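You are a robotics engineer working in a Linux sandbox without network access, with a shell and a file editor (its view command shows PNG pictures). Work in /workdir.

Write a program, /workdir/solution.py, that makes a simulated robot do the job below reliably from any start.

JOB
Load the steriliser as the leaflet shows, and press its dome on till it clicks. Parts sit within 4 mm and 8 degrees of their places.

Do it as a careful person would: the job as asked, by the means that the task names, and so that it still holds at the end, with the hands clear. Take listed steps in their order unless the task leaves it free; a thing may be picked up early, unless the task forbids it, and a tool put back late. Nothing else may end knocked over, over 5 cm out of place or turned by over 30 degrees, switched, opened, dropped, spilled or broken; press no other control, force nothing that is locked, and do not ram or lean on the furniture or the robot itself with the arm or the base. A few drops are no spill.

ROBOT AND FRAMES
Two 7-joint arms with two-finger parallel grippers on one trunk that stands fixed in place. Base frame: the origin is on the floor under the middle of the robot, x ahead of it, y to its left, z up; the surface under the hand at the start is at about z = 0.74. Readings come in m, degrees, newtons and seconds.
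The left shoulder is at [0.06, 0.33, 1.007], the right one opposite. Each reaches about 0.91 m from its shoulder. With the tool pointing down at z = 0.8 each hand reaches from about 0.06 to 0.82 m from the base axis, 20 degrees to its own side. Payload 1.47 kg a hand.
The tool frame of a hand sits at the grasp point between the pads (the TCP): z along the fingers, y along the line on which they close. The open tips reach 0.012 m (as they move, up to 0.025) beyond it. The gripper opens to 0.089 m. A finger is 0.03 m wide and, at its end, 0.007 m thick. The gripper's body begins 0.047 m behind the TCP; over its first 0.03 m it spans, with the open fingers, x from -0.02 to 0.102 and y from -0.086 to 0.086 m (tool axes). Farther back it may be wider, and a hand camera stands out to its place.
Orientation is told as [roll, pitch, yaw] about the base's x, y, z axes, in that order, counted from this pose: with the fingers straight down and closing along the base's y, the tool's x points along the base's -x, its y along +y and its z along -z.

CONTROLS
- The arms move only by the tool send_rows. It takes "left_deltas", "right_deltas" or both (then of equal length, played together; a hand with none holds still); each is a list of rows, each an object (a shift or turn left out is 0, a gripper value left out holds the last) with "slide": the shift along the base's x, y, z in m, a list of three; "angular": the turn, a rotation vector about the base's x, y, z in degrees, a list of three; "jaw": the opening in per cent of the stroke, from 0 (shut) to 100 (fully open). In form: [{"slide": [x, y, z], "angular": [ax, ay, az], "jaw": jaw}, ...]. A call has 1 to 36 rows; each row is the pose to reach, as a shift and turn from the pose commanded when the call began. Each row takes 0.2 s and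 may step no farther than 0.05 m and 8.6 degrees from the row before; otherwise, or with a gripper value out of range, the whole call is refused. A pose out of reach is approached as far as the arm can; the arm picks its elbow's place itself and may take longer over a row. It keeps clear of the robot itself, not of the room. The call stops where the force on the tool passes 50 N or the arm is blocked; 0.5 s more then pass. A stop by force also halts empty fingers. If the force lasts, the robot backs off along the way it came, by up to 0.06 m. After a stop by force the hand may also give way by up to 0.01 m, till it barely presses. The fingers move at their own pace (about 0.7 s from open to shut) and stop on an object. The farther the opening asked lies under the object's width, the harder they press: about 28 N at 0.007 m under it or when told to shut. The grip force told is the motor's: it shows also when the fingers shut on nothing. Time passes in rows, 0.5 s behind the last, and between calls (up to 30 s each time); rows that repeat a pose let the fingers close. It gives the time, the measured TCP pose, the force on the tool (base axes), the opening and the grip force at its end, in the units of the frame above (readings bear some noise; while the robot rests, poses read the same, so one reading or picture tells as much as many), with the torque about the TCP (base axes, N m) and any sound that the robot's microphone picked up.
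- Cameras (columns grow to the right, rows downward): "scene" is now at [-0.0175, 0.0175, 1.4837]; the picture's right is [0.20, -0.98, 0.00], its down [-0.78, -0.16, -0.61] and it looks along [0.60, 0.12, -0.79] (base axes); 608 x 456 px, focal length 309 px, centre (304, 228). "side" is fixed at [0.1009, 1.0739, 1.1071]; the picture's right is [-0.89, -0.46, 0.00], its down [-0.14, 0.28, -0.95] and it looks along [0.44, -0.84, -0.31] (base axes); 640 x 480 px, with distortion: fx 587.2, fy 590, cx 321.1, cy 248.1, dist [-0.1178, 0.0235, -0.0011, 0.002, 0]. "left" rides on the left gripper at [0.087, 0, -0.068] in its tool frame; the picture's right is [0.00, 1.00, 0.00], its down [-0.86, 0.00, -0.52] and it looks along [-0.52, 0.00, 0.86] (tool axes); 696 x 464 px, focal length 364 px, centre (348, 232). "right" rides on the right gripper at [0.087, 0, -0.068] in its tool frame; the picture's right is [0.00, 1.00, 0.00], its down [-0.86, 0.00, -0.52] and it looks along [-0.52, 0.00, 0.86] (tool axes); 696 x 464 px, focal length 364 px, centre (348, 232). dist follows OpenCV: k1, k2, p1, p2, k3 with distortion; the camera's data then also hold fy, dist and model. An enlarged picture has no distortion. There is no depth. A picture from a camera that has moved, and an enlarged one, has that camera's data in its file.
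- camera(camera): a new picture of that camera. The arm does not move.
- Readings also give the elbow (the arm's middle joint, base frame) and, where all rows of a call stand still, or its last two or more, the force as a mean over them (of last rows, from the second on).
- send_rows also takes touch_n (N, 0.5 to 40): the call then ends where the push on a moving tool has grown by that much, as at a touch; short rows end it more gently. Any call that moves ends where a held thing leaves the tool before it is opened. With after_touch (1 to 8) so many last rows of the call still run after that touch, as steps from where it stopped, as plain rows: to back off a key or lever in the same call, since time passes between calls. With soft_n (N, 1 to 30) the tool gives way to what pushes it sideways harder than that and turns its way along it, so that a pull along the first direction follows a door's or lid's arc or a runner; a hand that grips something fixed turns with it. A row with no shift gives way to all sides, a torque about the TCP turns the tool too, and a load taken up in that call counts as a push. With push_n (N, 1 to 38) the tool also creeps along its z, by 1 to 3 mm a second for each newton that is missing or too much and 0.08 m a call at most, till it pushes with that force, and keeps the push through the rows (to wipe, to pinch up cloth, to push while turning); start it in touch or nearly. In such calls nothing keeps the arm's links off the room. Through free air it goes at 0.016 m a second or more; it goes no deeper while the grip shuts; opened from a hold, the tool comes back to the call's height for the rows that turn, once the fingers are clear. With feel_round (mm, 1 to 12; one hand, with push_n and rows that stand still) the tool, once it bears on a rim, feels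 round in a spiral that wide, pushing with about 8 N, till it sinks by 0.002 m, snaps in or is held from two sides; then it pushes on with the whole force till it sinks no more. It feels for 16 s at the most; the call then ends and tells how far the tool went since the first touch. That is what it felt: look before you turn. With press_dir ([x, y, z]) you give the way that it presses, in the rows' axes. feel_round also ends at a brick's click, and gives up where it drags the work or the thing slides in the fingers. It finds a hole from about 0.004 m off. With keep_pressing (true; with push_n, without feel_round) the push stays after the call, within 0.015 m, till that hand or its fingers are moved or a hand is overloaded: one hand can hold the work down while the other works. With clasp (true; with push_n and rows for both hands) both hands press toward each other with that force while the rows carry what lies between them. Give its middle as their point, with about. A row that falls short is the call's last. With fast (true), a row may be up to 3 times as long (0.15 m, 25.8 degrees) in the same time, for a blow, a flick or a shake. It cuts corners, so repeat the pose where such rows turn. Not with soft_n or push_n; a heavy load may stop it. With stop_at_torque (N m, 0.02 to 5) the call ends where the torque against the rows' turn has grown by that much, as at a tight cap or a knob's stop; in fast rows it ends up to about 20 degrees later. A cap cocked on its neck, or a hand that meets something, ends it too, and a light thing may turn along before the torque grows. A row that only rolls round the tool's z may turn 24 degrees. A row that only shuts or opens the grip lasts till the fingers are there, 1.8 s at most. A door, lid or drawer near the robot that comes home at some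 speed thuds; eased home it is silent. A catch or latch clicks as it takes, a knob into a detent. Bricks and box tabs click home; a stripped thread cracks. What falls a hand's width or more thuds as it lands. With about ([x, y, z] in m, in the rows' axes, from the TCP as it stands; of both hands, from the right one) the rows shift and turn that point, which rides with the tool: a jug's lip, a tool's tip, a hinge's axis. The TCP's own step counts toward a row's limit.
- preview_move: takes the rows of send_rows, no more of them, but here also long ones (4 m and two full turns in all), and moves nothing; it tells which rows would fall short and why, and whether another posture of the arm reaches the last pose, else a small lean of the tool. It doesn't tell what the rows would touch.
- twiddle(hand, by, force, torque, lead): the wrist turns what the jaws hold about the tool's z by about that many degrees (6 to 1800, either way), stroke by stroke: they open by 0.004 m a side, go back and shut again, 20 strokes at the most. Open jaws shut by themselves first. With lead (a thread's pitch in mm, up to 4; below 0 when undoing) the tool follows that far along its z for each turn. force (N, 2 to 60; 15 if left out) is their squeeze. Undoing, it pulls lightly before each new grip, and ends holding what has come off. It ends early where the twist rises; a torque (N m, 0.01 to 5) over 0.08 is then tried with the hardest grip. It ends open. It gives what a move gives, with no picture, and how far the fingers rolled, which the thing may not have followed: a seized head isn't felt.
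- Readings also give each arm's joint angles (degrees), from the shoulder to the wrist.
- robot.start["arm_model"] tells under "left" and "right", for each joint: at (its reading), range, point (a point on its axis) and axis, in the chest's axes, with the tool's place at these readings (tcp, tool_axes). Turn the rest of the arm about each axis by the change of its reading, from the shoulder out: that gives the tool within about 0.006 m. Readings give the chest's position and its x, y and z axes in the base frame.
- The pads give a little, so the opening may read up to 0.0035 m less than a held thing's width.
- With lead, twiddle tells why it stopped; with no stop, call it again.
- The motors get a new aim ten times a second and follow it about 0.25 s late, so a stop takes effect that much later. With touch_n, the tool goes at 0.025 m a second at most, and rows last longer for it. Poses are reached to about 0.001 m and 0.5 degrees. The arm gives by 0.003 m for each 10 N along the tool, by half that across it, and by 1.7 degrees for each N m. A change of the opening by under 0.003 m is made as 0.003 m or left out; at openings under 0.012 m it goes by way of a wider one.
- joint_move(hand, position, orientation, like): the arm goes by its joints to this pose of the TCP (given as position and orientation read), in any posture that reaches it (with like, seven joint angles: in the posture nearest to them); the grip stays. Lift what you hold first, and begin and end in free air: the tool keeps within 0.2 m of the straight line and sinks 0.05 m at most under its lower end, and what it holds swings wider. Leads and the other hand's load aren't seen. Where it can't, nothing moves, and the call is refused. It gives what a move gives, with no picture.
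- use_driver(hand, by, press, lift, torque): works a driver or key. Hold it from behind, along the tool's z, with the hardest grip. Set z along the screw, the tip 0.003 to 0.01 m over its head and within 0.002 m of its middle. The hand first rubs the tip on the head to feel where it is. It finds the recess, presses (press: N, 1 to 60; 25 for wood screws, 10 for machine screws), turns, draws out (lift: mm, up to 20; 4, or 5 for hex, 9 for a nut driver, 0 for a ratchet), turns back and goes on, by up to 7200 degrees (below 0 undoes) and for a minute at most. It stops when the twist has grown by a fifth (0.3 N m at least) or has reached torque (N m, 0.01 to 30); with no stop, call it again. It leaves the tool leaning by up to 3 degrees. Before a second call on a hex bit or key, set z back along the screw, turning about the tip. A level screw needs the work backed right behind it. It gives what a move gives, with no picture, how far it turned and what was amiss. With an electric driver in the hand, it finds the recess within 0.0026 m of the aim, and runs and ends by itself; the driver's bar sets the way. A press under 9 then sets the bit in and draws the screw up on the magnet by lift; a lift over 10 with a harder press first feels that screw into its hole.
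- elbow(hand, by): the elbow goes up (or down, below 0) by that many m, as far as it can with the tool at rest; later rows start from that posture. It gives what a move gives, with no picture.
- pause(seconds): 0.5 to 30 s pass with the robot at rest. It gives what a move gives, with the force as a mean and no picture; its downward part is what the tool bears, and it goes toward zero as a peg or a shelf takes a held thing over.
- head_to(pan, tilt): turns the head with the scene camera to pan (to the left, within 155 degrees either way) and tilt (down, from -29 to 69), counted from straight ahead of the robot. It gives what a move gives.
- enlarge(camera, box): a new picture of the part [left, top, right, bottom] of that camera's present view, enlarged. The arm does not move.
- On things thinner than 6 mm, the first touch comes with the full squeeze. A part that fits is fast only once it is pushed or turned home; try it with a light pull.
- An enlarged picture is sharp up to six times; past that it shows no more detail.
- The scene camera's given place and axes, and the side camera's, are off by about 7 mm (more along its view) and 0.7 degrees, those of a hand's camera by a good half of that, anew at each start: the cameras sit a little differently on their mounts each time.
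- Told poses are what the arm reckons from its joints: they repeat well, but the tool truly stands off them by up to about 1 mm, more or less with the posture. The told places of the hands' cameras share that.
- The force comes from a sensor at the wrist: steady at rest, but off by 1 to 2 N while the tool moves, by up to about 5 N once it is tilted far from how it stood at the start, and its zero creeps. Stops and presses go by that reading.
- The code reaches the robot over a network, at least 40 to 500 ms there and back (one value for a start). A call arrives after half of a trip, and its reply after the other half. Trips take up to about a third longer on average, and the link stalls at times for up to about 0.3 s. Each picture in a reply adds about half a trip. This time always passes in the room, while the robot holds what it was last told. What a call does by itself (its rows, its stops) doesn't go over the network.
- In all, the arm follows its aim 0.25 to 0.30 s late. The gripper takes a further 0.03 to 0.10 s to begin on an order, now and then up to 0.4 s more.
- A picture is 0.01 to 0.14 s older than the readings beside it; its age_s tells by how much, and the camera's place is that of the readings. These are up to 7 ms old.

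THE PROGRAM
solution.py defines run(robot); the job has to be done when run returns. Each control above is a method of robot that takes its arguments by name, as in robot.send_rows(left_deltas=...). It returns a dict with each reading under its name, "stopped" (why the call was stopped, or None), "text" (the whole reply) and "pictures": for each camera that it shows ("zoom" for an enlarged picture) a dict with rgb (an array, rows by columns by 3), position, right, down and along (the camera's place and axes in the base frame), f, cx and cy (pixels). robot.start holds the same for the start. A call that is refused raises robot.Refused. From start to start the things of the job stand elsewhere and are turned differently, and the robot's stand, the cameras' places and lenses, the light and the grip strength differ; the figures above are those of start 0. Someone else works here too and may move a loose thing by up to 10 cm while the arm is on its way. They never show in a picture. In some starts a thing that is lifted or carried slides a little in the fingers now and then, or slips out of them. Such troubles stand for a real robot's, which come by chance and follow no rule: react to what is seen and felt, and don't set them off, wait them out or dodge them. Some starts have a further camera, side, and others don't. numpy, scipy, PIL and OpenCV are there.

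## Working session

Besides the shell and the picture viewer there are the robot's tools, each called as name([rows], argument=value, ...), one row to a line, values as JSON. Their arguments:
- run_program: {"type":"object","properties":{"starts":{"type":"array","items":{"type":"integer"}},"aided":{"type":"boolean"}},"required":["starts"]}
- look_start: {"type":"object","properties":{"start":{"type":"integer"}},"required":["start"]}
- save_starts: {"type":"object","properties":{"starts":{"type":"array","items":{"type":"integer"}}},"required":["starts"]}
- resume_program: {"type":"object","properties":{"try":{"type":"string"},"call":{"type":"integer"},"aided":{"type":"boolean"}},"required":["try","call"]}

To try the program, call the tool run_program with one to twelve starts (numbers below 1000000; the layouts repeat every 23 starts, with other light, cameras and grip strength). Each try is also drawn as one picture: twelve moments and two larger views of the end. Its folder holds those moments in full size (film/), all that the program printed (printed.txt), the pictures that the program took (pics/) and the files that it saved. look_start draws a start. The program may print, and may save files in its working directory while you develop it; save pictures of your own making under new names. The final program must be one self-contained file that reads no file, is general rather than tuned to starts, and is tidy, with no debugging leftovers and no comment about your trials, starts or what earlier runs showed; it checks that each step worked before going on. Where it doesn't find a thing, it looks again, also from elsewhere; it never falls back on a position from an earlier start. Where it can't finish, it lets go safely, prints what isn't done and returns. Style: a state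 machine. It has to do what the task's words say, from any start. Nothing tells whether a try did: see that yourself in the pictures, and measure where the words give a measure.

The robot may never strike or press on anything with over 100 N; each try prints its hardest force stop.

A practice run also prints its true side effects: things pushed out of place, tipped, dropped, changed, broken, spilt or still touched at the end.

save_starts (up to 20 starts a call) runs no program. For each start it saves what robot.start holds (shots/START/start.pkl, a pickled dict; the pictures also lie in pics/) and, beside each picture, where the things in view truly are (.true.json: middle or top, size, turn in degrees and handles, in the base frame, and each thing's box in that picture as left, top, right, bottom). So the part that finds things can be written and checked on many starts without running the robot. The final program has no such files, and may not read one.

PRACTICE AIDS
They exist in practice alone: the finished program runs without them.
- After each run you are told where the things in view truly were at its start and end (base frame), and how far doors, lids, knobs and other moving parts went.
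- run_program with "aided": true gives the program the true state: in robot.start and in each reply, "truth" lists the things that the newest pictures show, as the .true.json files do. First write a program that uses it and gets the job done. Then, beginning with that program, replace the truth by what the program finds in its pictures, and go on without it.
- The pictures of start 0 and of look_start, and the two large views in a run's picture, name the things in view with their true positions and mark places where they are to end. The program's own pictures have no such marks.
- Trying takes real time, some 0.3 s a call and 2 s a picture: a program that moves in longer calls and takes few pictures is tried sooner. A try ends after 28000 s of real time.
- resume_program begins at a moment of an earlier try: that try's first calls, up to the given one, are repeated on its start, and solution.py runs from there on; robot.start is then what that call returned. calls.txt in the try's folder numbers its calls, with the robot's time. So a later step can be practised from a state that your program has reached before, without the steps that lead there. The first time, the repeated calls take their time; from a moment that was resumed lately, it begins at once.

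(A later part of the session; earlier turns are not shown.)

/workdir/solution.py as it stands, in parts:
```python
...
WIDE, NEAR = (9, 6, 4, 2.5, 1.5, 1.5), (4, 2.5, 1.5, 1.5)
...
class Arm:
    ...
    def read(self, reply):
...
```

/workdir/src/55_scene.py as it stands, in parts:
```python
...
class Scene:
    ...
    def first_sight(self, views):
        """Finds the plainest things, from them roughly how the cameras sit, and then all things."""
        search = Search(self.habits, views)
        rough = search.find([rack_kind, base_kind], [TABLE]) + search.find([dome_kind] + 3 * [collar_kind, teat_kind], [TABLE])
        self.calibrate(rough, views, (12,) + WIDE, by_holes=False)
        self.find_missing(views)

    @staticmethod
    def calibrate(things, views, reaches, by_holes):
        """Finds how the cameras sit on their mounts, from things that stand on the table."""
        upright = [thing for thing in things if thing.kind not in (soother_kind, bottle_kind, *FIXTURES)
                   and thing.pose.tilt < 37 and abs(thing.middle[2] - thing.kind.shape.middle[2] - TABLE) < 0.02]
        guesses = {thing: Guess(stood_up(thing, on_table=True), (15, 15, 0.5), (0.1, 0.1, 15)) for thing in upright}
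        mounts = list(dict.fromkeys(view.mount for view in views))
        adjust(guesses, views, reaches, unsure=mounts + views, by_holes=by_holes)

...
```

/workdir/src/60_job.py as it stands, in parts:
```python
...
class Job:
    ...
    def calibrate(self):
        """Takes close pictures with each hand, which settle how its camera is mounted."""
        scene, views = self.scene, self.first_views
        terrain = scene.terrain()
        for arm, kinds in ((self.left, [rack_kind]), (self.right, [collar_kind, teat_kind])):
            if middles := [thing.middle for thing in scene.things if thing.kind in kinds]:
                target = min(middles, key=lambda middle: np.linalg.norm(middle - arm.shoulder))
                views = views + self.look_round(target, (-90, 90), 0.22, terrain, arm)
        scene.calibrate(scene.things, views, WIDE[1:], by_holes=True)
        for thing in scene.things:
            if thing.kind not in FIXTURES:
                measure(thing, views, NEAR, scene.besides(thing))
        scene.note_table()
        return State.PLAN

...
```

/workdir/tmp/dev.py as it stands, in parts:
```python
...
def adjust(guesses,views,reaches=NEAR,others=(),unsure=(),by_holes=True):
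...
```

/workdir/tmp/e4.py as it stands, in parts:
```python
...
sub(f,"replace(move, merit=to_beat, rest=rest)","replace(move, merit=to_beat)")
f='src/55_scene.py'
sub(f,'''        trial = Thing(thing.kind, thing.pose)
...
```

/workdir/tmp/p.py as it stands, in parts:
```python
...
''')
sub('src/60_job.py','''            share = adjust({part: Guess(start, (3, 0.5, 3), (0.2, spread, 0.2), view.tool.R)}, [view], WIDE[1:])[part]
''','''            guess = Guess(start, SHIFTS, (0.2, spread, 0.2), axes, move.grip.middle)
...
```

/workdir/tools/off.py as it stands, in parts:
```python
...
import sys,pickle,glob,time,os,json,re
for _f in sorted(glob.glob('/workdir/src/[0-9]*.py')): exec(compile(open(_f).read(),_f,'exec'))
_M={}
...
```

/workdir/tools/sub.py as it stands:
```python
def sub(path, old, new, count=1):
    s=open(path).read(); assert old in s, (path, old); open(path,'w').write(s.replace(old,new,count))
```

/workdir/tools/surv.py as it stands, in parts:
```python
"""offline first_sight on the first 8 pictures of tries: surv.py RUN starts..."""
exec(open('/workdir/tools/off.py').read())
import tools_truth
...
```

```bash
cd /workdir && sed 's#/workdir/src/#/workdir/tmp/src_030/#' tools/off.py > tmp/off_old.py && sed 's#tools/off.py#tmp/off_old.py#' tools/surv.py > tools/surv_old.py && (python3 tools/surv_old.py 23 87 > tmp/s1.txt 2>&1 & python3 tools/surv.py 23 87 > tmp/s2.txt; wait); cat tmp/s1.txt tmp/s2.txt; cat src/35_search.py
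```

```text
87 27 missing [] []
87 27 missing [] ['teat e[-8. -5. -1.] T27/0']
# ---------------------------------------------------------------- finding things

class Stencil:
    """Points where a thing shows its colours (weighted by area) and a fringe where it does not (negative)."""

    def __init__(self, points, colours, weights, revolves):
        self.points, self.colours, self.weights = np.array(points), np.array(colours), np.array(weights)
        self.revolves = revolves

    @staticmethod
    def of_lathe(shape, colours, fringe):
        """One set of points for every ten degrees between the line of sight and the axis."""
        sets = []
        for polar in np.radians(np.clip(np.arange(0, 181, 10), 2, 178)):
            toward = np.array([np.sin(polar), 0, np.cos(polar)])
            eye = shape.middle + 0.4 * toward
            ticks = np.linspace(-1.1, 1.1, 90) * shape.size
            u, v = (t.ravel()[:, None] for t in np.meshgrid(ticks, ticks))
            rays = -0.4 * toward + u * np.array([0, 1, 0]) + v * np.cross(toward, [0, 1, 0])
            seen, depth = shape.cast(eye, rays)
            hits = np.nonzero(np.isin(seen, colours))[0]
            area = max(len(hits), 1) * (ticks[1] - ticks[0]) ** 2 / MM ** 2
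            border, normals, border_colours = shape.edges(eye)
            border = border + fringe * normals
            beside = shape.cast(eye, border - eye)[0]
            outside = np.nonzero(np.isin(border_colours, colours[:2]) & (beside != border_colours))[0]
            if not len(hits) or not len(outside):
                sets.append((np.zeros((110, 3)), np.zeros(110, int), np.zeros(110)))
                continue
            shuffle = np.random.default_rng(0).permutation
            hits, outside = np.resize(shuffle(hits), 80), np.resize(shuffle(outside), 30)
            sets.append((np.concatenate([eye + rays[hits] * depth[hits, None], border[outside]]),
                         np.concatenate([seen[hits], border_colours[outside]]),
                         np.concatenate([np.full(80, area / 80), np.full(30, -0.6 * area / 30)])))
        return Stencil(*zip(*sets), revolves=True)

    @staticmethod
    def of_sheet(inside, outside, area):
        weights = [area / len(inside)] * len(inside) + [-area / len(outside)] * len(outside)
        return Stencil([np.concatenate([inside, outside])], [[WHITE] * len(weights)], [weights], revolves=False)

    def placed(self, middles, axes, shape, eye):
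        """The points, colours and weights for many poses. For a sheet, the axes are its x axes."""
        if self.revolves:
            toward = unit(eye - middles)
            which = np.rint(angle_between(toward, axes) / 10).astype(int)
            z = axes
            x = unit(toward - dot(toward, z)[:, None] * z + 1e-9)
        else:
            which, x, z = np.zeros(len(axes), int), axes, np.broadcast_to(UP, axes.shape)
        frames = np.stack([x, np.cross(z, x), z], axis=1)
        return middles[:, None] + (self.points[which] - shape.middle) @ frames, self.colours[which], self.weights[which]


@dataclass
class Habit:
    """How a kind of thing looks and lies; anchors (radius, height in mm) are the middles of its coloured patches."""
    stencil: Stencil
    axes: np.ndarray
    colour: int = WHITE
    anchors: list = ()
    least_fill: float = 0.6


def make_habits():
    along, side = np.linspace(-180, 180, 13), np.linspace(15, 135, 5)
    board = Stencil.of_sheet(
        MM * np.concatenate([grid([-28, -12, 12, 28], along, [9]), grid([-18, -6, 6, 18], [-191, -186, 186, 191], [9])]),
        MM * np.concatenate([grid([-50, -38, 38, 50], along, [6]), grid([-18, -6, 6, 18], [-210, -201, 201, 210], [6])]), 25000)
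    leaflet = Stencil.of_sheet(
        CARD.apply(MM * np.concatenate([grid([0], along, [6, 14]), grid([0], [-203, -195, 195, 203], side)])),
        np.concatenate([MM * grid([-10], along, [0]), CARD.apply(MM * grid([0], [-220, 220], side))]), 40000)
    return {
        collar_kind: Habit(Stencil.of_lathe(COLLAR, [PURPLE], 3 * MM), directions([0, 35, 90, 180], 12), PURPLE, [(0, 10)]),
        teat_kind: Habit(Stencil.of_lathe(TEAT, [AMBER], 3 * MM), directions([0, 45, 110], 12), AMBER, [(0, 12)]),
        soother_kind: Habit(Stencil.of_lathe(SOOTHER, [PINK, AMBER, WHITE], 3 * MM), directions([0, 40, 60, 129, 180], 12),
                            PINK, [(0, 28)], 0.5),
        bottle_kind: Habit(Stencil.of_lathe(BOTTLE, [PURPLE], 4 * MM), directions([0, 90], 24), PURPLE,
                           [(19, 34), (19, 100)], 0.25),
        dome_kind: Habit(Stencil.of_lathe(DOME, [GREEN], 4 * MM), UP[None], least_fill=0.3),
        rack_kind: Habit(Stencil.of_lathe(RACK, [GREEN], 6 * MM), UP[None], least_fill=0.35),
        base_kind: Habit(Stencil.of_lathe(BASE, [WHITE], 8 * MM), UP[None], least_fill=0.4),
        board_kind: Habit(board, heading(np.radians(np.arange(-90, 90, 7.5))), least_fill=0.4),
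        leaflet_kind: Habit(leaflet, heading(np.radians(np.arange(-40, 41, 8))), least_fill=0.4),
    }


class Search:
    """Looks for things in a set of pictures; pixels that a known thing accounts for count no more."""
    FIELD = np.array([[0.22, -0.72], [1.2, 0.85]])

    def __init__(self, habits, views, known=()):
        self.habits, self.views = habits, views
        self.free = [view.open.copy() for view in views]
        self.random = np.random.default_rng(1)
        for thing in known:
            self.account_for(thing)

    def account_for(self, thing):
        shape = thing.kind.shape
        colours = [WHITE, *shape.colours] if isinstance(shape, Lathe) else [PURPLE, PINK, AMBER, GREEN, WHITE]
        outline = np.concatenate([pose.apply(body.surface(0.02)) for body, pose in thing.bodies()])
        for view, free in zip(self.views, self.free):
            ahead = outline[view.camera.local(outline)[:, 2] > 0.02]
            if len(ahead):
                mask = np.zeros(free.shape, np.uint8)
                cv2.fillConvexPoly(mask, cv2.convexHull(np.clip(view.project(ahead), -5000, 5000).astype(np.int32)), 1)
                free[(cv2.dilate(mask, np.ones((7, 7), np.uint8)) > 0) & np.isin(view.labels, colours)] = False

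    def rate(self, kind, middles, axes):
        """For many poses: how much of its colours each accounts for (mm², less if it is ill filled), and its fill."""
        habit = self.habits[kind]
        hit, seen, spilt = np.zeros((3, len(middles)))
        for view, free in zip(self.views, self.free):
            for part in np.array_split(np.arange(len(middles)), len(middles) // 2000 + 1):
                points, colours, weights = habit.stencil.placed(middles[part], axes[part], kind.shape, view.camera.p)
                where = view.index(view.project(points))
                nearness = np.minimum(1, 0.45 / np.linalg.norm(middles[part] - view.camera.p, axis=1)) ** 2
                weights = weights * free[where] * nearness[:, None]
                match = view.labels[where] == colours
                seen[part] += np.maximum(weights, 0).sum(axis=1)
                hit[part] += (np.maximum(weights, 0) * match).sum(axis=1)
                spilt[part] -= (np.minimum(weights, 0) * match).sum(axis=1)
        area = np.maximum(hit - spilt, 0)
        fill = area / np.maximum(seen, 100)
        return area * fill, fill

    def seeds(self, kind, supports):
        """Poses worth trying: at each blob of the kind's colour, or for a large thing all over the table."""
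        habit, shape = self.habits[kind], kind.shape
        middles, axes = [np.zeros((0, 3))], [np.zeros((0, 3))]
        for support in supports:
            if habit.anchors:
                heights = support - shape.lowest(habit.axes)
                for view, free in zip(self.views, self.free):
                    pixels = view.blobs((view.labels == habit.colour) & free, 15)[0][:, None]
                    back = -view.rays(pixels)
                    outward = unit(back - dot(back, habit.axes)[..., None] * habit.axes)
                    for radius, height in np.array(habit.anchors) * MM:
                        patch = radius * outward + height * habit.axes
                        origins = view.at_height(pixels, heights + patch[..., 2]) - patch
                        middles.append((origins + shape.middle[2] * habit.axes).reshape(-1, 3))
                        axes.append(np.tile(habit.axes, (len(pixels), 1)))
            else:
                pitch = 0.015 if habit.stencil.revolves else 0.025
                spots = grid(*(np.arange(a, b, pitch) for a, b in self.FIELD.T), [support + shape.middle[2]])
                middles.append(np.repeat(spots, len(habit.axes), axis=0))
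                axes.append(np.tile(habit.axes, (len(spots), 1)))
        middles, axes = np.concatenate(middles), np.concatenate(axes)
        keep = np.all((middles[:, :2] > self.FIELD[0]) & (middles[:, :2] < self.FIELD[1]), axis=1)
        return middles[keep], axes[keep]

    def polish(self, kind, middle, axis):
        """Climbs to the best pose near by."""
        habit = self.habits[kind]
        tumbles = habit.stencil.revolves and len(habit.axes) > 1
        shifts, lean = np.diag([1, 1, 0.5 * tumbles]) * (7 if habit.anchors else 12) * MM, 0.15 * tumbles
        if not habit.stencil.revolves:
            shifts, lean = np.array([12 * axis, 50 * np.cross(UP, axis), 0 * UP]) * MM, np.array([0.06, 0.06, 0])
        elif kind is bottle_kind:
            lean = np.array([0.12, 0.12, 0.03]) * (abs(axis[2]) < 0.9)
        for scale in 0.72 ** np.arange(8 if habit.anchors else 11):
            noise = self.random.normal(size=(2, 70, 3)) * scale
            noise[:, 0] = 0
            middles, axes = middle + noise[0] @ shifts, unit(axis + noise[1] * lean)
            if habit.stencil.revolves:
                floor = TABLE - 2 * MM - kind.shape.lowest(axes) + kind.shape.middle[2] * axes[:, 2]
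                middles[:, 2] = np.maximum(middles[:, 2], floor)
            merits, fills = self.rate(kind, middles, axes)
            best = np.argmax(merits)
            middle, axis = middles[best], axes[best]
        return merits[best], fills[best], middle, axis

    def best_of(self, kind, middles, axes):
        """Tries each way of lying at the most promising spots; gives the merit and pose of the best, or None."""
        merits = self.rate(kind, middles, axes)[0]
        offers = []
        for _ in range(3):
            if not np.any(merits > 20):
                break
            near = np.linalg.norm(middles - middles[np.argmax(merits)], axis=1) < max(0.02, 0.3 * kind.shape.size)
            for slope in np.unique(axes[near & (merits > 0.3 * merits.max()), 2]):
                seed = np.argmax(merits * near * (axes[:, 2] == slope))
                offers.append(self.polish(kind, middles[seed], axes[seed]))
            merits[near] = 0
        offers = [offer for offer in offers if offer[0] > 100 and offer[1] > self.habits[kind].least_fill]
        if not offers:
            return None
        merit, _, middle, axis = max(offers, key=lambda offer: offer[0])
        pose = Pose.along(middle, axis) if self.habits[kind].stencil.revolves else Pose.flat(*middle, bearing(axis))
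        return merit, Thing(kind, pose.moved(-pose.R @ kind.shape.middle))

    def find(self, wanted, supports):
        """Looks for the kinds in the list (one entry a thing) and takes the plainest first."""
        wanted, found = list(wanted), []
        pools = {kind: self.seeds(kind, supports) for kind in dict.fromkeys(wanted)}
        offers = {kind: self.best_of(kind, *pool) for kind, pool in pools.items()}
        while any(offers.values()):
            thing = max(filter(None, offers.values()), key=lambda offer: offer[0])[1]
            self.account_for(thing)
            found.append(thing)
            wanted.remove(thing.kind)
            for kind, offer in offers.items():
                if offer and (kind is thing.kind or np.linalg.norm(offer[1].middle - thing.middle) < 0.15):
                    offers[kind] = self.best_of(kind, *pools[kind]) if kind in wanted else None
        return found
```

```bash
cd /workdir && python3 - <<'E'
import sys; sys.path.insert(0,'tools')
from sub import sub
p='src/55_scene.py'
sub(p,'self.calibrate(rough, views, (12,) + WIDE, by_holes=False)','self.calibrate(rough, views, roughly=True)')
sub(p,'def calibrate(things, views, reaches, by_holes):','def calibrate(things, views, roughly=False):')
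sub(p,'''        adjust(guesses, views, reaches, unsure=mounts + views, by_holes=by_holes)''','''        if roughly:
            adjust(guesses, views, (12,) + WIDE, unsure=mounts, by_holes=False)
        else:
            adjust(guesses, views, WIDE[1:], unsure=mounts + views)''')
sub('src/60_job.py','scene.calibrate(scene.things, views, WIDE[1:], by_holes=True)','scene.calibrate(scene.things, views)')
E
python3 tools/surv.py 23 87; ./build.sh tmp/dev.py; python3 -c "import ast;ast.parse(open('/workdir/solution.py').read())"; cat build.sh; cat src/10_geometry.py | head -30; cat src/25_gripper.py
```

```text
87 25 missing [] []
#!/bin/bash
cd /workdir; out=solution.py; : > $out
for f in src/[0-9]*.py "$@"; do cat $f >> $out; printf '\n\n' >> $out; done
python3 - <<'PY'
s=open('/workdir/solution.py').read().rstrip('\n')+'\n'; open('/workdir/solution.py','w').write(s); compile(s,'solution.py','exec')
PY
"""Load a bottle steriliser as its leaflet shows and press the dome home.

The hand cameras find every thing by fitting its shape to coloured edges. A planner picks the hand,
the grasp and the tool poses that are in reach and clear of the other things; a part that cannot go
to its place in one move is first set down on the table, nearer or more upright. Each part is
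measured again in the fingers before it is put in, and checked in its place afterwards.
"""
from dataclasses import dataclass, field, replace
from enum import Enum, auto
from functools import cache, cached_property
from itertools import product

import cv2
import numpy as np
from scipy.spatial.transform import Rotation, Slerp

MM = 0.001
DEGREE = np.pi / 180
TABLE = 0.74
UP = np.array([0.0, 0.0, 1.0])


# ---------------------------------------------------------------- geometry

def unit(v):
    return v / np.maximum(np.linalg.norm(v, axis=-1, keepdims=True), 1e-12)


def dot(a, b):
    return np.sum(a * b, axis=-1)
# ---------------------------------------------------------------- shape of the gripper

STROKE = 88.7 * MM
PAD_LENGTH, PAD_HALF = 40 * MM, 15.5 * MM
CAMERA_SPOT = np.array([0.087, 0.0, -0.068])
CAMERA_VIEW = np.array([-0.5176, 0.0, 0.8556])


def fingertip(width):
    """How far the tips stand beyond the tool's origin at this opening: each finger swings on a 55 mm link."""
    return np.sqrt((55 * MM) ** 2 - (width / 2 - 8.9 * MM) ** 2) - 30.04 * MM


def finger_blocks(width):
    """Pad, finger back, knuckle and outer link of both fingers, in tool axes."""
    y, z = width / 2 / MM, fingertip(width) / MM
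    blocks = []
    for half, near, far, back, front in ((15.5, 0, 7, 40, 0), (8, 7, 13.5, 40, 8.5), (14, 0, 20, 70, 39),
                                         (7, 15, 33, 80, 48), (7, 30, 50 - y / 7, 92, 60)):
        blocks.append(Block((-half, y + near, z - back), (half, y + far, z - front)))
        blocks.append(Block((-half, -y - far, z - back), (half, -y - near, z - front)))
    return blocks


HAND_BLOCKS = [Block((-24, -51, -95), (24, 51, -47)), Block((-36, -48, -165), (36, 48, -95)),
               Block((-62, -18, -128), (-30, 18, -79)), Block((72, -16, -102), (109, 16, -64)),
               Block((30, -7, -130), (80, 7, -92))]


@cache
def gripper_points(width, closed):
    """Points all over the gripper at that opening, and on the tips as far out as they swing in closing."""
    fingers = finger_blocks(width)
    points = [block.surface(6 * MM) for block in fingers[:4]] + [block.surface(11 * MM) for block in fingers[4:]]
    tips = np.concatenate(points[:4])
    tips = tips[tips[:, 2] > fingertip(width) - 9 * MM] + (fingertip(closed) - fingertip(width)) * UP
    return np.concatenate([tips] + points + [block.surface(16 * MM) for block in HAND_BLOCKS])
```

run_program(starts=[80,200,201,202,203,204,205,206,207,208,209,210], aided=true)

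```text
start 80: the program ran to its end; ended at 710 s after 434 calls; force stops 0; side effects: none; picture: runs/032_start80/film.png
truly, at the start (base frame, m): steriliser base middle [0.718, 0.216, 0.761], turned -103.0 degrees; peg rack middle [0.747, 0.518, 0.779], turned -96.0 degrees; upturned bottle middle [0.596, 0.628, 0.765], turned 124.0 degrees; bottle collar middle [0.552, 0.001, 0.75], turned -33.0 degrees; latex teat middle [0.499, -0.339, 0.759], turned 44.0 degrees; upturned bottle middle [0.584, 0.417, 0.796], turned -63.0 degrees; bottle collar middle [0.562, -0.083, 0.75], turned -76.0 degrees; latex teat middle [0.644, -0.284, 0.759], turned -31.0 degrees; upturned bottle middle [0.458, 0.332, 0.796], turned 75.0 degrees; bottle collar middle [0.557, -0.237, 0.75], turned 50.0 degrees; latex teat middle [0.478, 0.026, 0.759], turned -56.0 degrees; soother middle [0.531, 0.308, 0.772], turned -11.0 degrees; soother middle [0.451, 0.23, 0.763], turned 90.0 degrees; steriliser dome middle [0.738, -0.072, 0.819], turned 90.0 degrees; draining board middle [0.525, 0.35, 0.76], turned -90.0 degrees
truly, at the end (base frame, m): steriliser base middle [0.718, 0.216, 0.761], turned -103.0 degrees; peg rack middle [0.718, 0.214, 0.797], turned -122.0 degrees; upturned bottle middle [0.68, 0.154, 0.818], turned -137.0 degrees; bottle collar middle [0.734, 0.147, 0.772], turned -61.0 degrees; latex teat middle [0.734, 0.145, 0.801], turned 37.0 degrees; upturned bottle middle [0.779, 0.176, 0.818], turned -120.0 degrees; bottle collar middle [0.786, 0.23, 0.772], turned 4.0 degrees; latex teat middle [0.66, 0.252, 0.801], turned 83.0 degrees; upturned bottle middle [0.757, 0.273, 0.818], turned 67.0 degrees; bottle collar middle [0.66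, 0.251, 0.772], turned 123.0 degrees; latex teat middle [0.786, 0.23, 0.801], turned -67.0 degrees; soother middle [0.704, 0.282, 0.788], turned -18.0 degrees; soother middle [0.651, 0.199, 0.788], turned 91.0 degrees; steriliser dome middle [0.718, 0.216, 0.849], turned 127.0 degrees; draining board middle [0.525, 0.35, 0.76], turned -90.0 degrees

start 200: the program ran to its end; ended at 764 s after 453 calls; force stops 0; side effects: none; picture: runs/032_start200/film.png
truly, at the start (base frame, m): steriliser base middle [0.749, 0.09, 0.761], turned -175.0 degrees; peg rack middle [0.763, 0.411, 0.779], turned -67.0 degrees; upturned bottle middle [0.547, 0.555, 0.796], turned -10.0 degrees; bottle collar middle [0.561, -0.014, 0.75], turned -155.0 degrees; latex teat middle [0.559, -0.25, 0.759], turned 31.0 degrees; upturned bottle middle [0.644, 0.321, 0.764], turned -90.0 degrees; bottle collar middle [0.541, -0.149, 0.75], turned 107.0 degrees; latex teat middle [0.574, -0.356, 0.759], turned -120.0 degrees; upturned bottle middle [0.463, 0.533, 0.796], turned -169.0 degrees; bottle collar middle [0.471, -0.194, 0.75], turned -166.0 degrees; latex teat middle [0.461, -0.431, 0.759], turned 151.0 degrees; soother middle [0.466, 0.131, 0.763], turned 11.0 degrees; soother middle [0.451, 0.245, 0.763], turned 44.0 degrees; steriliser dome middle [0.764, -0.185, 0.819], turned -82.0 degrees; draining board middle [0.525, 0.3, 0.76], turned -90.0 degrees
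truly, at the end (base frame, m): steriliser base middle [0.749, 0.09, 0.761], turned -175.0 degrees; peg rack middle [0.75, 0.09, 0.797], turned -100.0 degrees; upturned bottle middle [0.82, 0.078, 0.818], turned -2.0 degrees; bottle collar middle [0.681, 0.101, 0.772], turned -137.0 degrees; latex teat middle [0.807, 0.131, 0.801], turned 27.0 degrees; upturned bottle middle [0.737, 0.02, 0.818], turned 20.0 degrees; bottle collar middle [0.806, 0.131, 0.772], turned -150.0 degrees; latex teat middle [0.79, 0.033, 0.801], turned -29.0 degrees; upturned bottle middle [0.762, 0.159, 0.818], turned 110.0 degrees; bottle collar middle [0.79, 0.033, 0.772], turned -134.0 degrees; latex teat middle [0.681, 0.102, 0.801], turned -109.0 degrees; soother middle [0.71, 0.147, 0.788], turned 25.0 degrees; soother middle [0.693, 0.049, 0.788], turned 27.0 degrees; steriliser dome middle [0.749, 0.09, 0.849], turned -75.0 degrees; draining board middle [0.525, 0.3, 0.76], turned -90.0 degrees

start 201: the program ran to its end; ended at 706 s after 417 calls; force stops 0; side effects: none; picture: runs/032_start201/film.png
truly, at the start (base frame, m): steriliser base middle [0.717, 0.032, 0.761], turned -79.0 degrees; peg rack middle [0.762, 0.337, 0.779], turned 86.0 degrees; upturned bottle middle [0.567, 0.54, 0.796], turned -8.0 degrees; bottle collar middle [0.512, -0.016, 0.75], turned -74.0 degrees; latex teat middle [0.476, -0.25, 0.759], turned -62.0 degrees; upturned bottle middle [0.638, 0.519, 0.796], turned 92.0 degrees; bottle collar middle [0.497, -0.122, 0.75], turned 9.0 degrees; latex teat middle [0.579, -0.165, 0.759], turned -4.0 degrees; upturned bottle middle [0.462, 0.355, 0.796], turned -131.0 degrees; bottle collar middle [0.572, -0.364,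 0.75], turned 28.0 degrees; latex teat middle [0.555, -0.462, 0.759], turned -60.0 degrees; soother middle [0.472, 0.169, 0.754], turned 80.0 degrees; soother middle [0.485, 0.093, 0.763], turned 122.0 degrees; steriliser dome middle [0.759, -0.271, 0.819], turned -169.0 degrees; draining board middle [0.525, 0.25, 0.76], turned -90.0 degrees
truly, at the end (base frame, m): steriliser base middle [0.717, 0.032, 0.761], turned -79.0 degrees; peg rack middle [0.718, 0.031, 0.797], turned 64.0 degrees; upturned bottle middle [0.687, -0.032, 0.818], turned -86.0 degrees; bottle collar middle [0.695, 0.097, 0.772], turned -57.0 degrees; latex teat middle [0.781, 0.0, 0.801], turned -58.0 degrees; upturned bottle middle [0.75, 0.094, 0.818], turned 74.0 degrees; bottle collar middle [0.779, 0.0, 0.772], turned 71.0 degrees; latex teat middle [0.696, 0.098, 0.801], turned 20.0 degrees; upturned bottle middle [0.656, 0.063, 0.818], turned -160.0 degrees; bottle collar middle [0.652, 0.009, 0.772], turned 4.0 degrees; latex teat middle [0.651, 0.008, 0.801], turned 36.0 degrees; soother middle [0.785, 0.053, 0.788], turned -27.0 degrees; soother middle [0.74, -0.035, 0.788], turned 138.0 degrees; steriliser dome middle [0.717, 0.032, 0.849], turned -161.0 degrees

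start 202: the program ran to its end; ended at 698 s after 408 calls; force stops 0; side effects: none; picture: runs/032_start202/film.png
truly, at the start (base frame, m): steriliser base middle [0.589, 0.003, 0.761], turned -90.0 degrees; peg rack middle [0.653, 0.311, 0.779], turned -27.0 degrees; upturned bottle middle [0.348, 0.109, 0.796], turned -125.0 degrees; bottle collar middle [0.351, -0.359, 0.75], turned 126.0 degrees; latex teat middle [0.413, -0.235, 0.759], turned 129.0 degrees; upturned bottle middle [0.402, 0.251, 0.806], turned 118.0 degrees; bottle collar middle [0.492, -0.333, 0.75], turned -178.0 degrees; latex teat middle [0.433, -0.099, 0.759], turned 81.0 degrees; upturned bottle middle [0.449, 0.431, 0.796], turned -69.0 degrees; bottle collar middle [0.57, -0.463, 0.75], turned 12.0 degrees; latex teat middle [0.396, -0.45, 0.759], turned -4.0 degrees; soother middle [0.425, 0.114, 0.776], turned -90.0 degrees; soother middle [0.352, -0.053, 0.763], turned -90.0 degrees; steriliser dome middle [0.671, -0.275, 0.819], turned -104.0 degrees; draining board middle [0.425, 0.2, 0.76], turned -90.0 degrees
truly, at the end (base frame, m): steriliser base middle [0.59, 0.002, 0.761], turned -90.0 degrees; peg rack middle [0.591, 0.003, 0.797], turned -62.0 degrees; upturned bottle middle [0.624, -0.058, 0.818], turned -145.0 degrees; bottle collar middle [0.529, -0.029, 0.772], turned -119.0 degrees; latex teat middle [0.611, 0.071, 0.801], turned 170.0 degrees; upturned bottle middle [0.653, 0.036, 0.818], turned 109.0 degrees; bottle collar middle [0.612, 0.07, 0.772], turned -159.0 degrees; latex teat middle [0.658, -0.018, 0.801], turned 91.0 degrees; upturned bottle middle [0.559, 0.064, 0.818], turned -126.0 degrees; bottle collar middle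 [0.657, -0.017, 0.772], turned -30.0 degrees; latex teat middle [0.529, -0.03, 0.801], turned 57.0 degrees; soother middle [0.524, 0.024, 0.788], turned -99.0 degrees; soother middle [0.57, -0.063, 0.788], turned -99.0 degrees; steriliser dome middle [0.59, 0.002, 0.849], turned -60.0 degrees

start 203: the program ran to its end; ended at 708 s after 428 calls; force stops 0; side effects: none; picture: runs/032_start203/film.png
truly, at the start (base frame, m): steriliser base middle [0.607, 0.04, 0.761], turned -93.0 degrees; peg rack middle [0.595, 0.292, 0.779], turned 93.0 degrees; upturned bottle middle [0.522, 0.471, 0.796], turned -39.0 degrees; bottle collar middle [0.376, -0.026, 0.75], turned 82.0 degrees; latex teat middle [0.456, -0.251, 0.759], turned 126.0 degrees; upturned bottle middle [0.359, 0.172, 0.796], turned -94.0 degrees; bottle collar middle [0.432, -0.095, 0.75], turned -130.0 degrees; latex teat middle [0.382, -0.229, 0.759], turned -45.0 degrees; upturned bottle middle [0.425, 0.246, 0.806], turned -40.0 degrees; bottle collar middle [0.627, -0.389, 0.75], turned 122.0 degrees; latex teat middle [0.392, -0.165, 0.759], turned 57.0 degrees; soother middle [0.356, 0.4, 0.763], turned -158.0 degrees; soother middle [0.396, 0.044, 0.763], turned 47.0 degrees; steriliser dome middle [0.611, -0.212, 0.819], turned -90.0 degrees; draining board middle [0.425, 0.25, 0.76], turned -90.0 degrees
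truly, at the end (base frame, m): steriliser base middle [0.607, 0.04, 0.761], turned -93.0 degrees; peg rack middle [0.609, 0.04, 0.797], turned 71.0 degrees; upturned bottle middle [0.544, 0.064, 0.818], turned -82.0 degrees; bottle collar middle [0.579, 0.104, 0.772], turned 30.0 degrees; latex teat middle [0.546, 0.011, 0.801], turned 104.0 degrees; upturned bottle middle [0.586, -0.025, 0.818], turned -119.0 degrees; bottle collar middle [0.674, 0.017, 0.772], turned -118.0 degrees; latex teat middle [0.579, 0.104, 0.801], turned -22.0 degrees; upturned bottle middle [0.633, 0.106, 0.818], turned -54.0 degrees; bottle collar middle [0.546, 0.01, 0.772], turned -147.0 degrees; latex teat middle [0.675, 0.016, 0.801], turned 75.0 degrees; soother middle [0.639, -0.022, 0.788], turned 150.0 degrees; soother middle [0.672, 0.07, 0.788], turned 65.0 degrees; steriliser dome middle [0.607, 0.04, 0.849], turned -75.0 degrees; draining board middle [0.425, 0.25, 0.76], turned -90.0 degrees

start 204: the program ran to its end; ended at 665 s after 415 calls; force stops 0; side effects: none; picture: runs/032_start204/film.png
truly, at the start (base frame, m): steriliser base middle [0.607, 0.201, 0.761], turned -90.0 degrees; peg rack middle [0.662, 0.551, 0.779], turned -173.0 degrees; upturned bottle middle [0.417, 0.674, 0.796], turned 165.0 degrees; bottle collar middle [0.441, 0.131, 0.75], turned 39.0 degrees; latex teat middle [0.452, -0.086, 0.759], turned -78.0 degrees; upturned bottle middle [0.679, 0.367, 0.796], turned 165.0 degrees; bottle collar middle [0.407, 0.048, 0.75], turned -67.0 degrees; latex teat middle [0.559, -0.258, 0.759], turned -157.0 degrees; upturned bottle middle [0.514, 0.642, 0.765], turned 119.0 degrees; bottle collar middle [0.377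, -0.068, 0.75], turned -163.0 degrees; latex teat middle [0.42, -0.174, 0.759], turned 166.0 degrees; soother middle [0.382, 0.34, 0.759], turned -148.0 degrees; soother middle [0.381, 0.246, 0.759], turned 84.0 degrees; steriliser dome middle [0.631, -0.066, 0.819], turned -179.0 degrees; draining board middle [0.425, 0.4, 0.76], turned -90.0 degrees
truly, at the end (base frame, m): steriliser base middle [0.607, 0.201, 0.761], turned -90.0 degrees; peg rack middle [0.609, 0.201, 0.797], turned 158.0 degrees; upturned bottle middle [0.584, 0.136, 0.818], turned 97.0 degrees; bottle collar middle [0.635, 0.266, 0.772], turned -1.0 degrees; latex teat middle [0.636, 0.136, 0.801], turned 20.0 degrees; upturned bottle middle [0.675, 0.174, 0.818], turned 143.0 degrees; bottle collar middle [0.543, 0.172, 0.772], turned -77.0 degrees; latex teat middle [0.544, 0.175, 0.801], turned -112.0 degrees; upturned bottle middle [0.545, 0.228, 0.818], turned -22.0 degrees; bottle collar middle [0.636, 0.136, 0.772], turned -133.0 degrees; latex teat middle [0.635, 0.265, 0.801], turned -101.0 degrees; soother middle [0.582, 0.265, 0.788], turned -164.0 degrees; soother middle [0.674, 0.228, 0.788], turned 76.0 degrees; steriliser dome middle [0.607, 0.201, 0.849], turned -154.0 degrees; draining board middle [0.425, 0.4, 0.76], turned -90.0 degrees

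start 205: the program ran to its end; ended at 863 s after 524 calls; force stops 0; side effects: none; picture: runs/032_start205/film.png
truly, at the start (base frame, m): steriliser base middle [0.704, 0.201, 0.761], turned -86.0 degrees; peg rack middle [0.729, 0.495, 0.779], turned -12.0 degrees; upturned bottle middle [0.438, 0.552, 0.796], turned 63.0 degrees; bottle collar middle [0.492, 0.155, 0.75], turned 30.0 degrees; latex teat middle [0.555, -0.083, 0.759], turned -38.0 degrees; upturned bottle middle [0.581, 0.696, 0.796], turned -37.0 degrees; bottle collar middle [0.512, 0.026, 0.75], turned 173.0 degrees; latex teat middle [0.71, 0.008, 0.759], turned -88.0 degrees; upturned bottle middle [0.503, 0.357, 0.806], turned -142.0 degrees; bottle collar middle [0.475, -0.103, 0.75], turned -83.0 degrees; latex teat middle [0.517, -0.232, 0.759], turned 166.0 degrees; soother middle [0.459, 0.242, 0.763], turned 150.0 degrees; soother middle [0.611, 0.019, 0.763], turned 123.0 degrees; steriliser dome middle [0.797, -0.188, 0.819], turned -100.0 degrees; draining board middle [0.525, 0.4, 0.76], turned -90.0 degrees
truly, at the end (base frame, m): steriliser base middle [0.704, 0.201, 0.761], turned -86.0 degrees; peg rack middle [0.706, 0.2, 0.797], turned -32.0 degrees; upturned bottle middle [0.743, 0.258, 0.818], turned 29.0 degrees; bottle collar middle [0.668, 0.141, 0.772], turned -27.0 degrees; latex teat middle [0.774, 0.216, 0.801], turned -42.0 degrees; upturned bottle middle [0.648, 0.238, 0.818], turned -76.0 degrees; bottle collar middle [0.691, 0.267, 0.772], turned -89.0 degrees; latex teat middle [0.69, 0.268, 0.801], turned 8.0 degrees; upturned bottle middle [0.766, 0.162, 0.818], turned -120.0 degrees; bottle collar middle [0.773, 0.216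, 0.772], turned -9.0 degrees; latex teat middle [0.668, 0.142, 0.801], turned 137.0 degrees; soother middle [0.721, 0.132, 0.788], turned 158.0 degrees; soother middle [0.637, 0.185, 0.788], turned 139.0 degrees; steriliser dome middle [0.704, 0.201, 0.849], turned -94.0 degrees; draining board middle [0.525, 0.4, 0.76], turned -90.0 degrees

start 206: the program ran to its end; ended at 729 s after 437 calls; force stops 0; side effects: none; picture: runs/032_start206/film.png
truly, at the start (base frame, m): steriliser base middle [0.713, 0.023, 0.761], turned 176.0 degrees; peg rack middle [0.721, 0.298, 0.779], turned -172.0 degrees; upturned bottle middle [0.381, 0.283, 0.796], turned 61.0 degrees; bottle collar middle [0.497, -0.13, 0.75], turned -131.0 degrees; latex teat middle [0.553, -0.54, 0.759], turned 50.0 degrees; upturned bottle middle [0.543, 0.442, 0.796], turned -63.0 degrees; bottle collar middle [0.419, -0.115, 0.75], turned 41.0 degrees; latex teat middle [0.414, -0.188, 0.759], turned 46.0 degrees; upturned bottle middle [0.407, 0.199, 0.796], turned -177.0 degrees; bottle collar middle [0.474, -0.309, 0.75], turned 154.0 degrees; latex teat middle [0.482, -0.422, 0.759], turned -100.0 degrees; soother middle [0.419, 0.081, 0.763], turned 96.0 degrees; soother middle [0.466, -0.006, 0.759], turned 20.0 degrees; steriliser dome middle [0.693, -0.338, 0.819], turned 144.0 degrees; draining board middle [0.475, 0.2, 0.76], turned -90.0 degrees
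truly, at the end (base frame, m): steriliser base middle [0.713, 0.023, 0.761], turned 176.0 degrees; peg rack middle [0.714, 0.022, 0.797], turned -177.0 degrees; upturned bottle middle [0.718, -0.048, 0.818], turned 22.0 degrees; bottle collar middle [0.711, 0.092, 0.772], turned -102.0 degrees; latex teat middle [0.711, 0.092, 0.801], turned 139.0 degrees; upturned bottle middle [0.784, 0.025, 0.818], turned -127.0 degrees; bottle collar middle [0.667, -0.029, 0.772], turned 42.0 degrees; latex teat middle [0.765, -0.024, 0.801], turned 158.0 degrees; upturned bottle middle [0.645, 0.018, 0.818], turned 170.0 degrees; bottle collar middle [0.766, -0.024, 0.772], turned -179.0 degrees; latex teat middle [0.667, -0.03, 0.801], turned -12.0 degrees; soother middle [0.76, 0.074, 0.788], turned 69.0 degrees; soother middle [0.662, 0.069, 0.788], turned -24.0 degrees; steriliser dome middle [0.713, 0.023, 0.849], turned 167.0 degrees

start 207: the program ran to its end; ended at 518 s after 313 calls; force stops 0; side effects: none; picture: runs/032_start207/film.png
truly, at the start (base frame, m): steriliser base middle [0.634, 0.176, 0.761], turned 57.0 degrees; peg rack middle [0.652, 0.513, 0.779], turned -158.0 degrees; upturned bottle middle [0.414, 0.637, 0.765], turned -180.0 degrees; bottle collar middle [0.35, 0.238, 0.75], turned 72.0 degrees; latex teat middle [0.459, -0.075, 0.759], turned -162.0 degrees; upturned bottle middle [0.425, 0.428, 0.806], turned -65.0 degrees; bottle collar middle [0.4, 0.033, 0.75], turned 27.0 degrees; latex teat middle [0.366, -0.238, 0.759], turned -18.0 degrees; upturned bottle middle [0.37, 0.337, 0.796], turned -156.0 degrees; bottle collar middle [0.443, -0.245, 0.75], turned -83.0 degrees; latex teat middle [0.479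, -0.381, 0.759], turned -117.0 degrees; soother middle [0.425, 0.264, 0.776], turned -90.0 degrees; soother middle [0.492, 0.065, 0.754], turned -97.0 degrees; steriliser dome middle [0.646, -0.201, 0.819], turned 85.0 degrees; draining board middle [0.425, 0.35, 0.76], turned -90.0 degrees
truly, at the end (base frame, m): steriliser base middle [0.634, 0.176, 0.761], turned 57.0 degrees; peg rack middle [0.635, 0.176, 0.797], turned 171.0 degrees; upturned bottle middle [0.414, 0.637, 0.765], turned -180.0 degrees; bottle collar middle [0.676, 0.119, 0.772], turned 53.0 degrees; latex teat middle [0.675, 0.119, 0.801], turned 156.0 degrees; upturned bottle middle [0.425, 0.428, 0.806], turned -65.0 degrees; bottle collar middle [0.646, 0.247, 0.772], turned 14.0 degrees; latex teat middle [0.646, 0.246, 0.801], turned 90.0 degrees; upturned bottle middle [0.37, 0.337, 0.796], turned -156.0 degrees; bottle collar middle [0.578, 0.135, 0.772], turned -34.0 degrees; latex teat middle [0.578, 0.135, 0.801], turned -7.0 degrees; soother middle [0.655, 0.199, 0.782], turned 129.0 degrees; soother middle [0.692, 0.217, 0.788], turned -179.0 degrees; steriliser dome middle [0.646, -0.201, 0.819], turned 85.0 degrees; draining board middle [0.425, 0.35, 0.76], turned -90.0 degrees

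start 208: the program ran to its end; ended at 732 s after 422 calls; force stops 0; side effects: none; picture: runs/032_start208/film.png
truly, at the start (base frame, m): steriliser base middle [0.639, 0.047, 0.761], turned -81.0 degrees; peg rack middle [0.649, 0.346, 0.779], turned 1.0 degrees; upturned bottle middle [0.545, 0.497, 0.796], turned -8.0 degrees; bottle collar middle [0.437, -0.076, 0.75], turned -161.0 degrees; latex teat middle [0.496, -0.425, 0.759], turned -51.0 degrees; upturned bottle middle [0.334, 0.292, 0.796], turned 74.0 degrees; bottle collar middle [0.362, -0.093, 0.75], turned -132.0 degrees; latex teat middle [0.503, -0.489, 0.759], turned 149.0 degrees; upturned bottle middle [0.398, 0.01, 0.796], turned -55.0 degrees; bottle collar middle [0.47, -0.279, 0.75], turned 39.0 degrees; latex teat middle [0.494, -0.157, 0.759], turned 99.0 degrees; soother middle [0.465, 0.237, 0.759], turned -40.0 degrees; soother middle [0.468, 0.357, 0.759], turned -98.0 degrees; steriliser dome middle [0.68, -0.255, 0.819], turned -104.0 degrees; draining board middle [0.425, 0.25, 0.76], turned -90.0 degrees
truly, at the end (base frame, m): steriliser base middle [0.639, 0.047, 0.761], turned -81.0 degrees; peg rack middle [0.64, 0.047, 0.797], turned -31.0 degrees; upturned bottle middle [0.676, 0.107, 0.818], turned -35.0 degrees; bottle collar middle [0.605, -0.013, 0.772], turned 164.0 degrees; latex teat middle [0.605, -0.012, 0.801], turned -8.0 degrees; upturned bottle middle [0.701, 0.011, 0.818], turned 16.0 degrees; bottle collar middle [0.623, 0.115, 0.772], turned -149.0 degrees; latex teat middle [0.623, 0.115, 0.801], turned -168.0 degrees; upturned bottle middle [0.581, 0.083, 0.818], turned -41.0 degrees; bottle collar middle [0.708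, 0.064, 0.772], turned 108.0 degrees; latex teat middle [0.709, 0.065, 0.801], turned -171.0 degrees; soother middle [0.657, -0.02, 0.788], turned 175.0 degrees; soother middle [0.572, 0.03, 0.788], turned 8.0 degrees; steriliser dome middle [0.639, 0.047, 0.849], turned -86.0 degrees; draining board middle [0.425, 0.25, 0.76], turned -90.0 degrees

start 209: the program ran to its end; ended at 750 s after 460 calls; force stops 0; side effects: none; picture: runs/032_start209/film.png
truly, at the start (base frame, m): steriliser base middle [0.737, 0.081, 0.761], turned -112.0 degrees; peg rack middle [0.768, 0.408, 0.779], turned -145.0 degrees; upturned bottle middle [0.493, 0.546, 0.796], turned 89.0 degrees; bottle collar middle [0.531, -0.007, 0.75], turned -154.0 degrees; latex teat middle [0.507, -0.392, 0.759], turned 122.0 degrees; upturned bottle middle [0.552, 0.439, 0.806], turned 79.0 degrees; bottle collar middle [0.535, -0.123, 0.75], turned -125.0 degrees; latex teat middle [0.462, -0.174, 0.759], turned 82.0 degrees; upturned bottle middle [0.474, 0.339, 0.796], turned 4.0 degrees; bottle collar middle [0.496, -0.283, 0.75], turned 81.0 degrees; latex teat middle [0.466, -0.093, 0.759], turned 143.0 degrees; soother middle [0.572, 0.333, 0.759], turned -79.0 degrees; soother middle [0.486, -0.018, 0.754], turned 176.0 degrees; steriliser dome middle [0.724, -0.259, 0.819], turned -160.0 degrees; draining board middle [0.525, 0.3, 0.76], turned -90.0 degrees
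truly, at the end (base frame, m): steriliser base middle [0.737, 0.081, 0.761], turned -112.0 degrees; peg rack middle [0.739, 0.081, 0.797], turned -174.0 degrees; upturned bottle middle [0.747, 0.011, 0.818], turned 82.0 degrees; bottle collar middle [0.732, 0.151, 0.772], turned -165.0 degrees; latex teat middle [0.695, 0.027, 0.801], turned 179.0 degrees; upturned bottle middle [0.81, 0.089, 0.818], turned 4.0 degrees; bottle collar middle [0.792, 0.037, 0.772], turned -141.0 degrees; latex teat middle [0.792, 0.036, 0.801], turned 30.0 degrees; upturned bottle middle [0.67, 0.074, 0.818], turned -15.0 degrees; bottle collar middle [0.695, 0.027, 0.772], turned 140.0 degrees; latex teat middle [0.732, 0.151, 0.801], turned -131.0 degrees; soother middle [0.684, 0.125, 0.788], turned -12.0 degrees; soother middle [0.783, 0.136, 0.788], turned 97.0 degrees; steriliser dome middle [0.737, 0.081, 0.849], turned -148.0 degrees; draining board middle [0.525, 0.3, 0.76], turned -90.0 degrees

start 210: the program ran to its end; ended at 772 s after 445 calls; force stops 0; side effects: none; picture: runs/032_start210/film.png
truly, at the start (base frame, m): steriliser base middle [0.743, 0.059, 0.761], turned -77.0 degrees; peg rack middle [0.771, 0.343, 0.779], turned -85.0 degrees; upturned bottle middle [0.555, 0.515, 0.796], turned 83.0 degrees; bottle collar middle [0.518, 0.006, 0.75], turned -128.0 degrees; latex teat middle [0.537, -0.379, 0.759], turned 175.0 degrees; upturned bottle middle [0.461, 0.158, 0.796], turned 95.0 degrees; bottle collar middle [0.513, -0.207, 0.75], turned 12.0 degrees; latex teat middle [0.464, -0.071, 0.759], turned 53.0 degrees; upturned bottle middle [0.554, 0.293, 0.806], turned 150.0 degrees; bottle collar middle [0.524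, -0.294, 0.75], turned 160.0 degrees; latex teat middle [0.548, -0.436, 0.759], turned -162.0 degrees; soother middle [0.467, 0.079, 0.763], turned -104.0 degrees; soother middle [0.525, 0.082, 0.776], turned -90.0 degrees; steriliser dome middle [0.723, -0.233, 0.819], turned -89.0 degrees; draining board middle [0.525, 0.25, 0.76], turned -90.0 degrees
truly, at the end (base frame, m): steriliser base middle [0.743, 0.059, 0.761], turned -77.0 degrees; peg rack middle [0.745, 0.059, 0.797], turned -113.0 degrees; upturned bottle middle [0.81, 0.032, 0.818], turned 79.0 degrees; bottle collar middle [0.771, -0.005, 0.772], turned -170.0 degrees; latex teat middle [0.68, 0.087, 0.801], turned -75.0 degrees; upturned bottle middle [0.717, -0.005, 0.818], turned 93.0 degrees; bottle collar middle [0.81, 0.085, 0.772], turned 50.0 degrees; latex teat middle [0.81, 0.085, 0.801], turned 33.0 degrees; upturned bottle middle [0.773, 0.124, 0.818], turned 179.0 degrees; bottle collar middle [0.681, 0.088, 0.772], turned 133.0 degrees; latex teat middle [0.771, -0.005, 0.801], turned -37.0 degrees; soother middle [0.679, 0.034, 0.788], turned -90.0 degrees; soother middle [0.72, 0.125, 0.788], turned -73.0 degrees; steriliser dome middle [0.743, 0.059, 0.849], turned -70.0 degrees
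```

```bash
cd /workdir && python3 tools/line.py 32; grep -v '^$' runs/032_start207/printed.txt | awk '/MOVE.*soother/{f=1} f' | grep -v -E "fit#.* s0\.[0-3]" | cut -c1-250 | head -90
```

```text
80: Mbot R c c c t t t' s s b b b91>90 b89 D P ~snap | DONE | END 434 709.6 cpu 96 real 947
200: R c c c t t' t' s s b Lbot b b b90>90 b88 D' P ~snap | DONE | END 453 763.5 cpu 100 real 987
201: R c c c' t t t' s59' s' b b b D' P ~snap | DONE | END 417 705.8 cpu 99 real 905
202: R c' c' c' t' t t' s' s' b b' b D' P ~snap | DONE | END 408 697.7 cpu 107 real 931
203: Mcol Mcol R c c c' t t t' s s b b' b D' P ~snap | DONE | END 428 707.5 cpu 109 real 953
204: R c c c' t t t' s40 s41 b b b89>90 b89 D P ~snap | DONE | END 415 664.9 cpu 93 real 894
205: R c c c t !carry@154:stopped (left hand): held thing ! Ltea t !grasp@172:fingers did not close on part! Ltea t t !grasp@227:stopped in row 1 (left hand): he! Ltea t !grasp@249:stopped in row 4 (left hand): he! Ltea t !grasp@267:stopped in row 1 (left hand): he! Ltea t t s s b b b180>90 Lbot b D' P ~snap | DONE | END 524 863.0 cpu 110 real 1014
206: R c c c' !grasp@119:fingers did not close on part! Lcol c' t t' t' s s40' b b' b D' P ~snap | DONE | END 437 729.4 cpu 111 real 972
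207: R c c c t t t' s !carry@223:stopped (left hand): held thing ! Lsoo s59' UNBLOCK Lsoo UNBLOCK Lsoo UNBLOCK Lsoo UNBLOCK Lsoo UNBLOCK Lsoo UNBLOCK Lsoo UNBLOCK Lsoo UNBLOCK Lsoo UNBLOCK | Not done: soother, bottle, dome, dome not clicked home | END 313 517.6 cpu 86 real 683
208: R c c c' t t' t' s40' s40 b' b b D' P ~snap | DONE | END 422 731.9 cpu 103 real 958
209: R c ~thud !carry@76:stopped (left hand): held thing ! Lcol Ldom c c c180>90' c92 t t t' s58 s40 b b b D' P ~snap | DONE | END 460 749.9 cpu 106 real 987
210: R c !grasp@69:fingers did not close on part! Lcol c c' c' t t' t' s s b b b' D' P ~snap | DONE | END 445 771.6 cpu 113 real 1016
MOVE #212 t358 left soother at [0.425 0.264 0.778] T0 -> [0.692 0.216 0.769] T0 merit -9.3 r9.3 open 32 att [-7.  0. -0.] cpu3.3
APPROACH #212 t358
    fit#215 soother e[-0.0 -0.1 1.3] T0/0 moved[-0.4 -0.1 -0.4] 0.0deg s0.96/0.68
      #218 send_ l n1 p[0.4217, 0.2642, 0.8142] w0.0187 g16.5 F[0.3, 0.3, 0.6] 
    held#220 soother e[0.6 0.0 0.7] T1/0 moved[0.3 -0.3 -0.3] 0.9deg s0.88 n1
      #223 joint l n1 p[0.6362, 0.2247, 0.9202] w0.0112 g0.0 F[2.0, -0.8, 3.5] stopped (left hand): the held thing left the tool; the commanded pose is now the measured one
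carry interrupted: stopped (left hand): the held thing left the tool; the commanded pose is now the measured one
RECOVER #223 t378
    LOST soother e[143.2 160.4 8.5] T0/59 [0.635 0.225 0.762]
SEARCH #226 t382
    TRUTH#229 soother is at [0.655, 0.198, 0.782] T129
    FOUND ['soother e[0.8 0.4 -0.0] T131/129[0.656 0.198 0.782]'] MISSING []
MOVE #233 t392 right soother at [0.493 0.065 0.755] T59 -> [0.692 0.216 0.769] T0 merit -12.4 r9.3 open 51 att [135.   0. -19.] cpu1.1
APPROACH #233 t392
    fit#238 soother e[0.8 0.1 0.7] T59/59 moved[0.2 0.3 0.1] 0.6deg s0.95/0.80
      #246 send_ r n1 p[0.4714, 0.0867, 0.7792] w0.0187 g19.0 F[-0.1, -0.3, 0.7] 
    held#248 soother e[1.2 1.2 0.3] T58/59 moved[0.1 0.3 -0.3] 0.8deg s0.95 n1
    held#252 soother e[1.6 -0.2 1.0] T1/2 moved[1.4 0.3 -0.6] 0.8deg s0.75 n1
    fit#252 rack e[1.4 0.1 0.1] T0/0 y0.4 moved[1.3 0.5 0.0] 0.0deg s0.67
    fit#261 rack e[1.2 0.1 0.1] T0/0 y-0.4 moved[-0.2 -0.1 -0.0] 0.0deg s0.80
    fit#261 soother e[1.1 -0.3 3.0] T0/0 moved[0.0 -0.1 0.0] 0.0deg s1.00/0.78
UNBLOCK #261 t434
    LOST soother e[0.8 -0.6 -0.0] T131/129 [0.656 0.198 0.782]
SEARCH #261 t434
    fit#270 soother e[7.1 3.8 -7.0] T49/129 moved[6.3 4.4 -7.0] 48.8deg s0.48
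    FOUND ['soother e[0.3 -0.4 -0.2] T130/129[0.655 0.199 0.782]'] MISSING []
UNBLOCK #270 t450
    LOST soother e[0.3 -0.4 -0.2] T130/129 [0.655 0.199 0.782]
SEARCH #270 t450
    FOUND ['soother e[0.3 -0.4 -0.2] T130/129[0.655 0.199 0.782]'] MISSING []
UNBLOCK #276 t459
    LOST soother e[0.3 -0.4 -0.2] T130/129 [0.655 0.199 0.782]
SEARCH #276 t459
    FOUND ['soother e[0.4 -0.3 -0.3] T130/129[0.655 0.199 0.782]'] MISSING []
UNBLOCK #282 t468
    LOST soother e[0.4 -0.3 -0.3] T130/129 [0.655 0.199 0.782]
SEARCH #282 t468
    FOUND ['soother e[0.4 -0.4 -0.6] T130/129[0.655 0.199 0.781]'] MISSING []
UNBLOCK #288 t477
    LOST soother e[0.4 -0.4 -0.6] T130/129 [0.655 0.199 0.781]
SEARCH #288 t477
    FOUND ['soother e[0.2 -0.6 -0.1] T130/129[0.655 0.198 0.782]'] MISSING []
UNBLOCK #294 t486
    LOST soother e[0.2 -0.6 -0.1] T130/129 [0.655 0.198 0.782]
SEARCH #294 t486
    FOUND ['soother e[0.4 -0.3 -0.1] T130/129[0.655 0.199 0.782]'] MISSING []
UNBLOCK #300 t495
    LOST soother e[0.4 -0.3 -0.1] T130/129 [0.655 0.199 0.782]
SEARCH #300 t495
    FOUND ['soother e[0.3 -0.4 0.1] T130/129[0.655 0.199 0.782]'] MISSING []
UNBLOCK #306 t504
    LOST soother e[0.3 -0.4 0.1] T130/129 [0.655 0.199 0.782]
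SEARCH #306 t504
    FOUND ['soother e[0.4 -0.2 -0.4] T130/129[0.655 0.199 0.782]'] MISSING []
UNBLOCK #312 t513
FINISH #312 t513
Not done: soother not in place, bottle not in place, dome not in place, dome not clicked home
END 313 517.6 cpu 86 real 683
```

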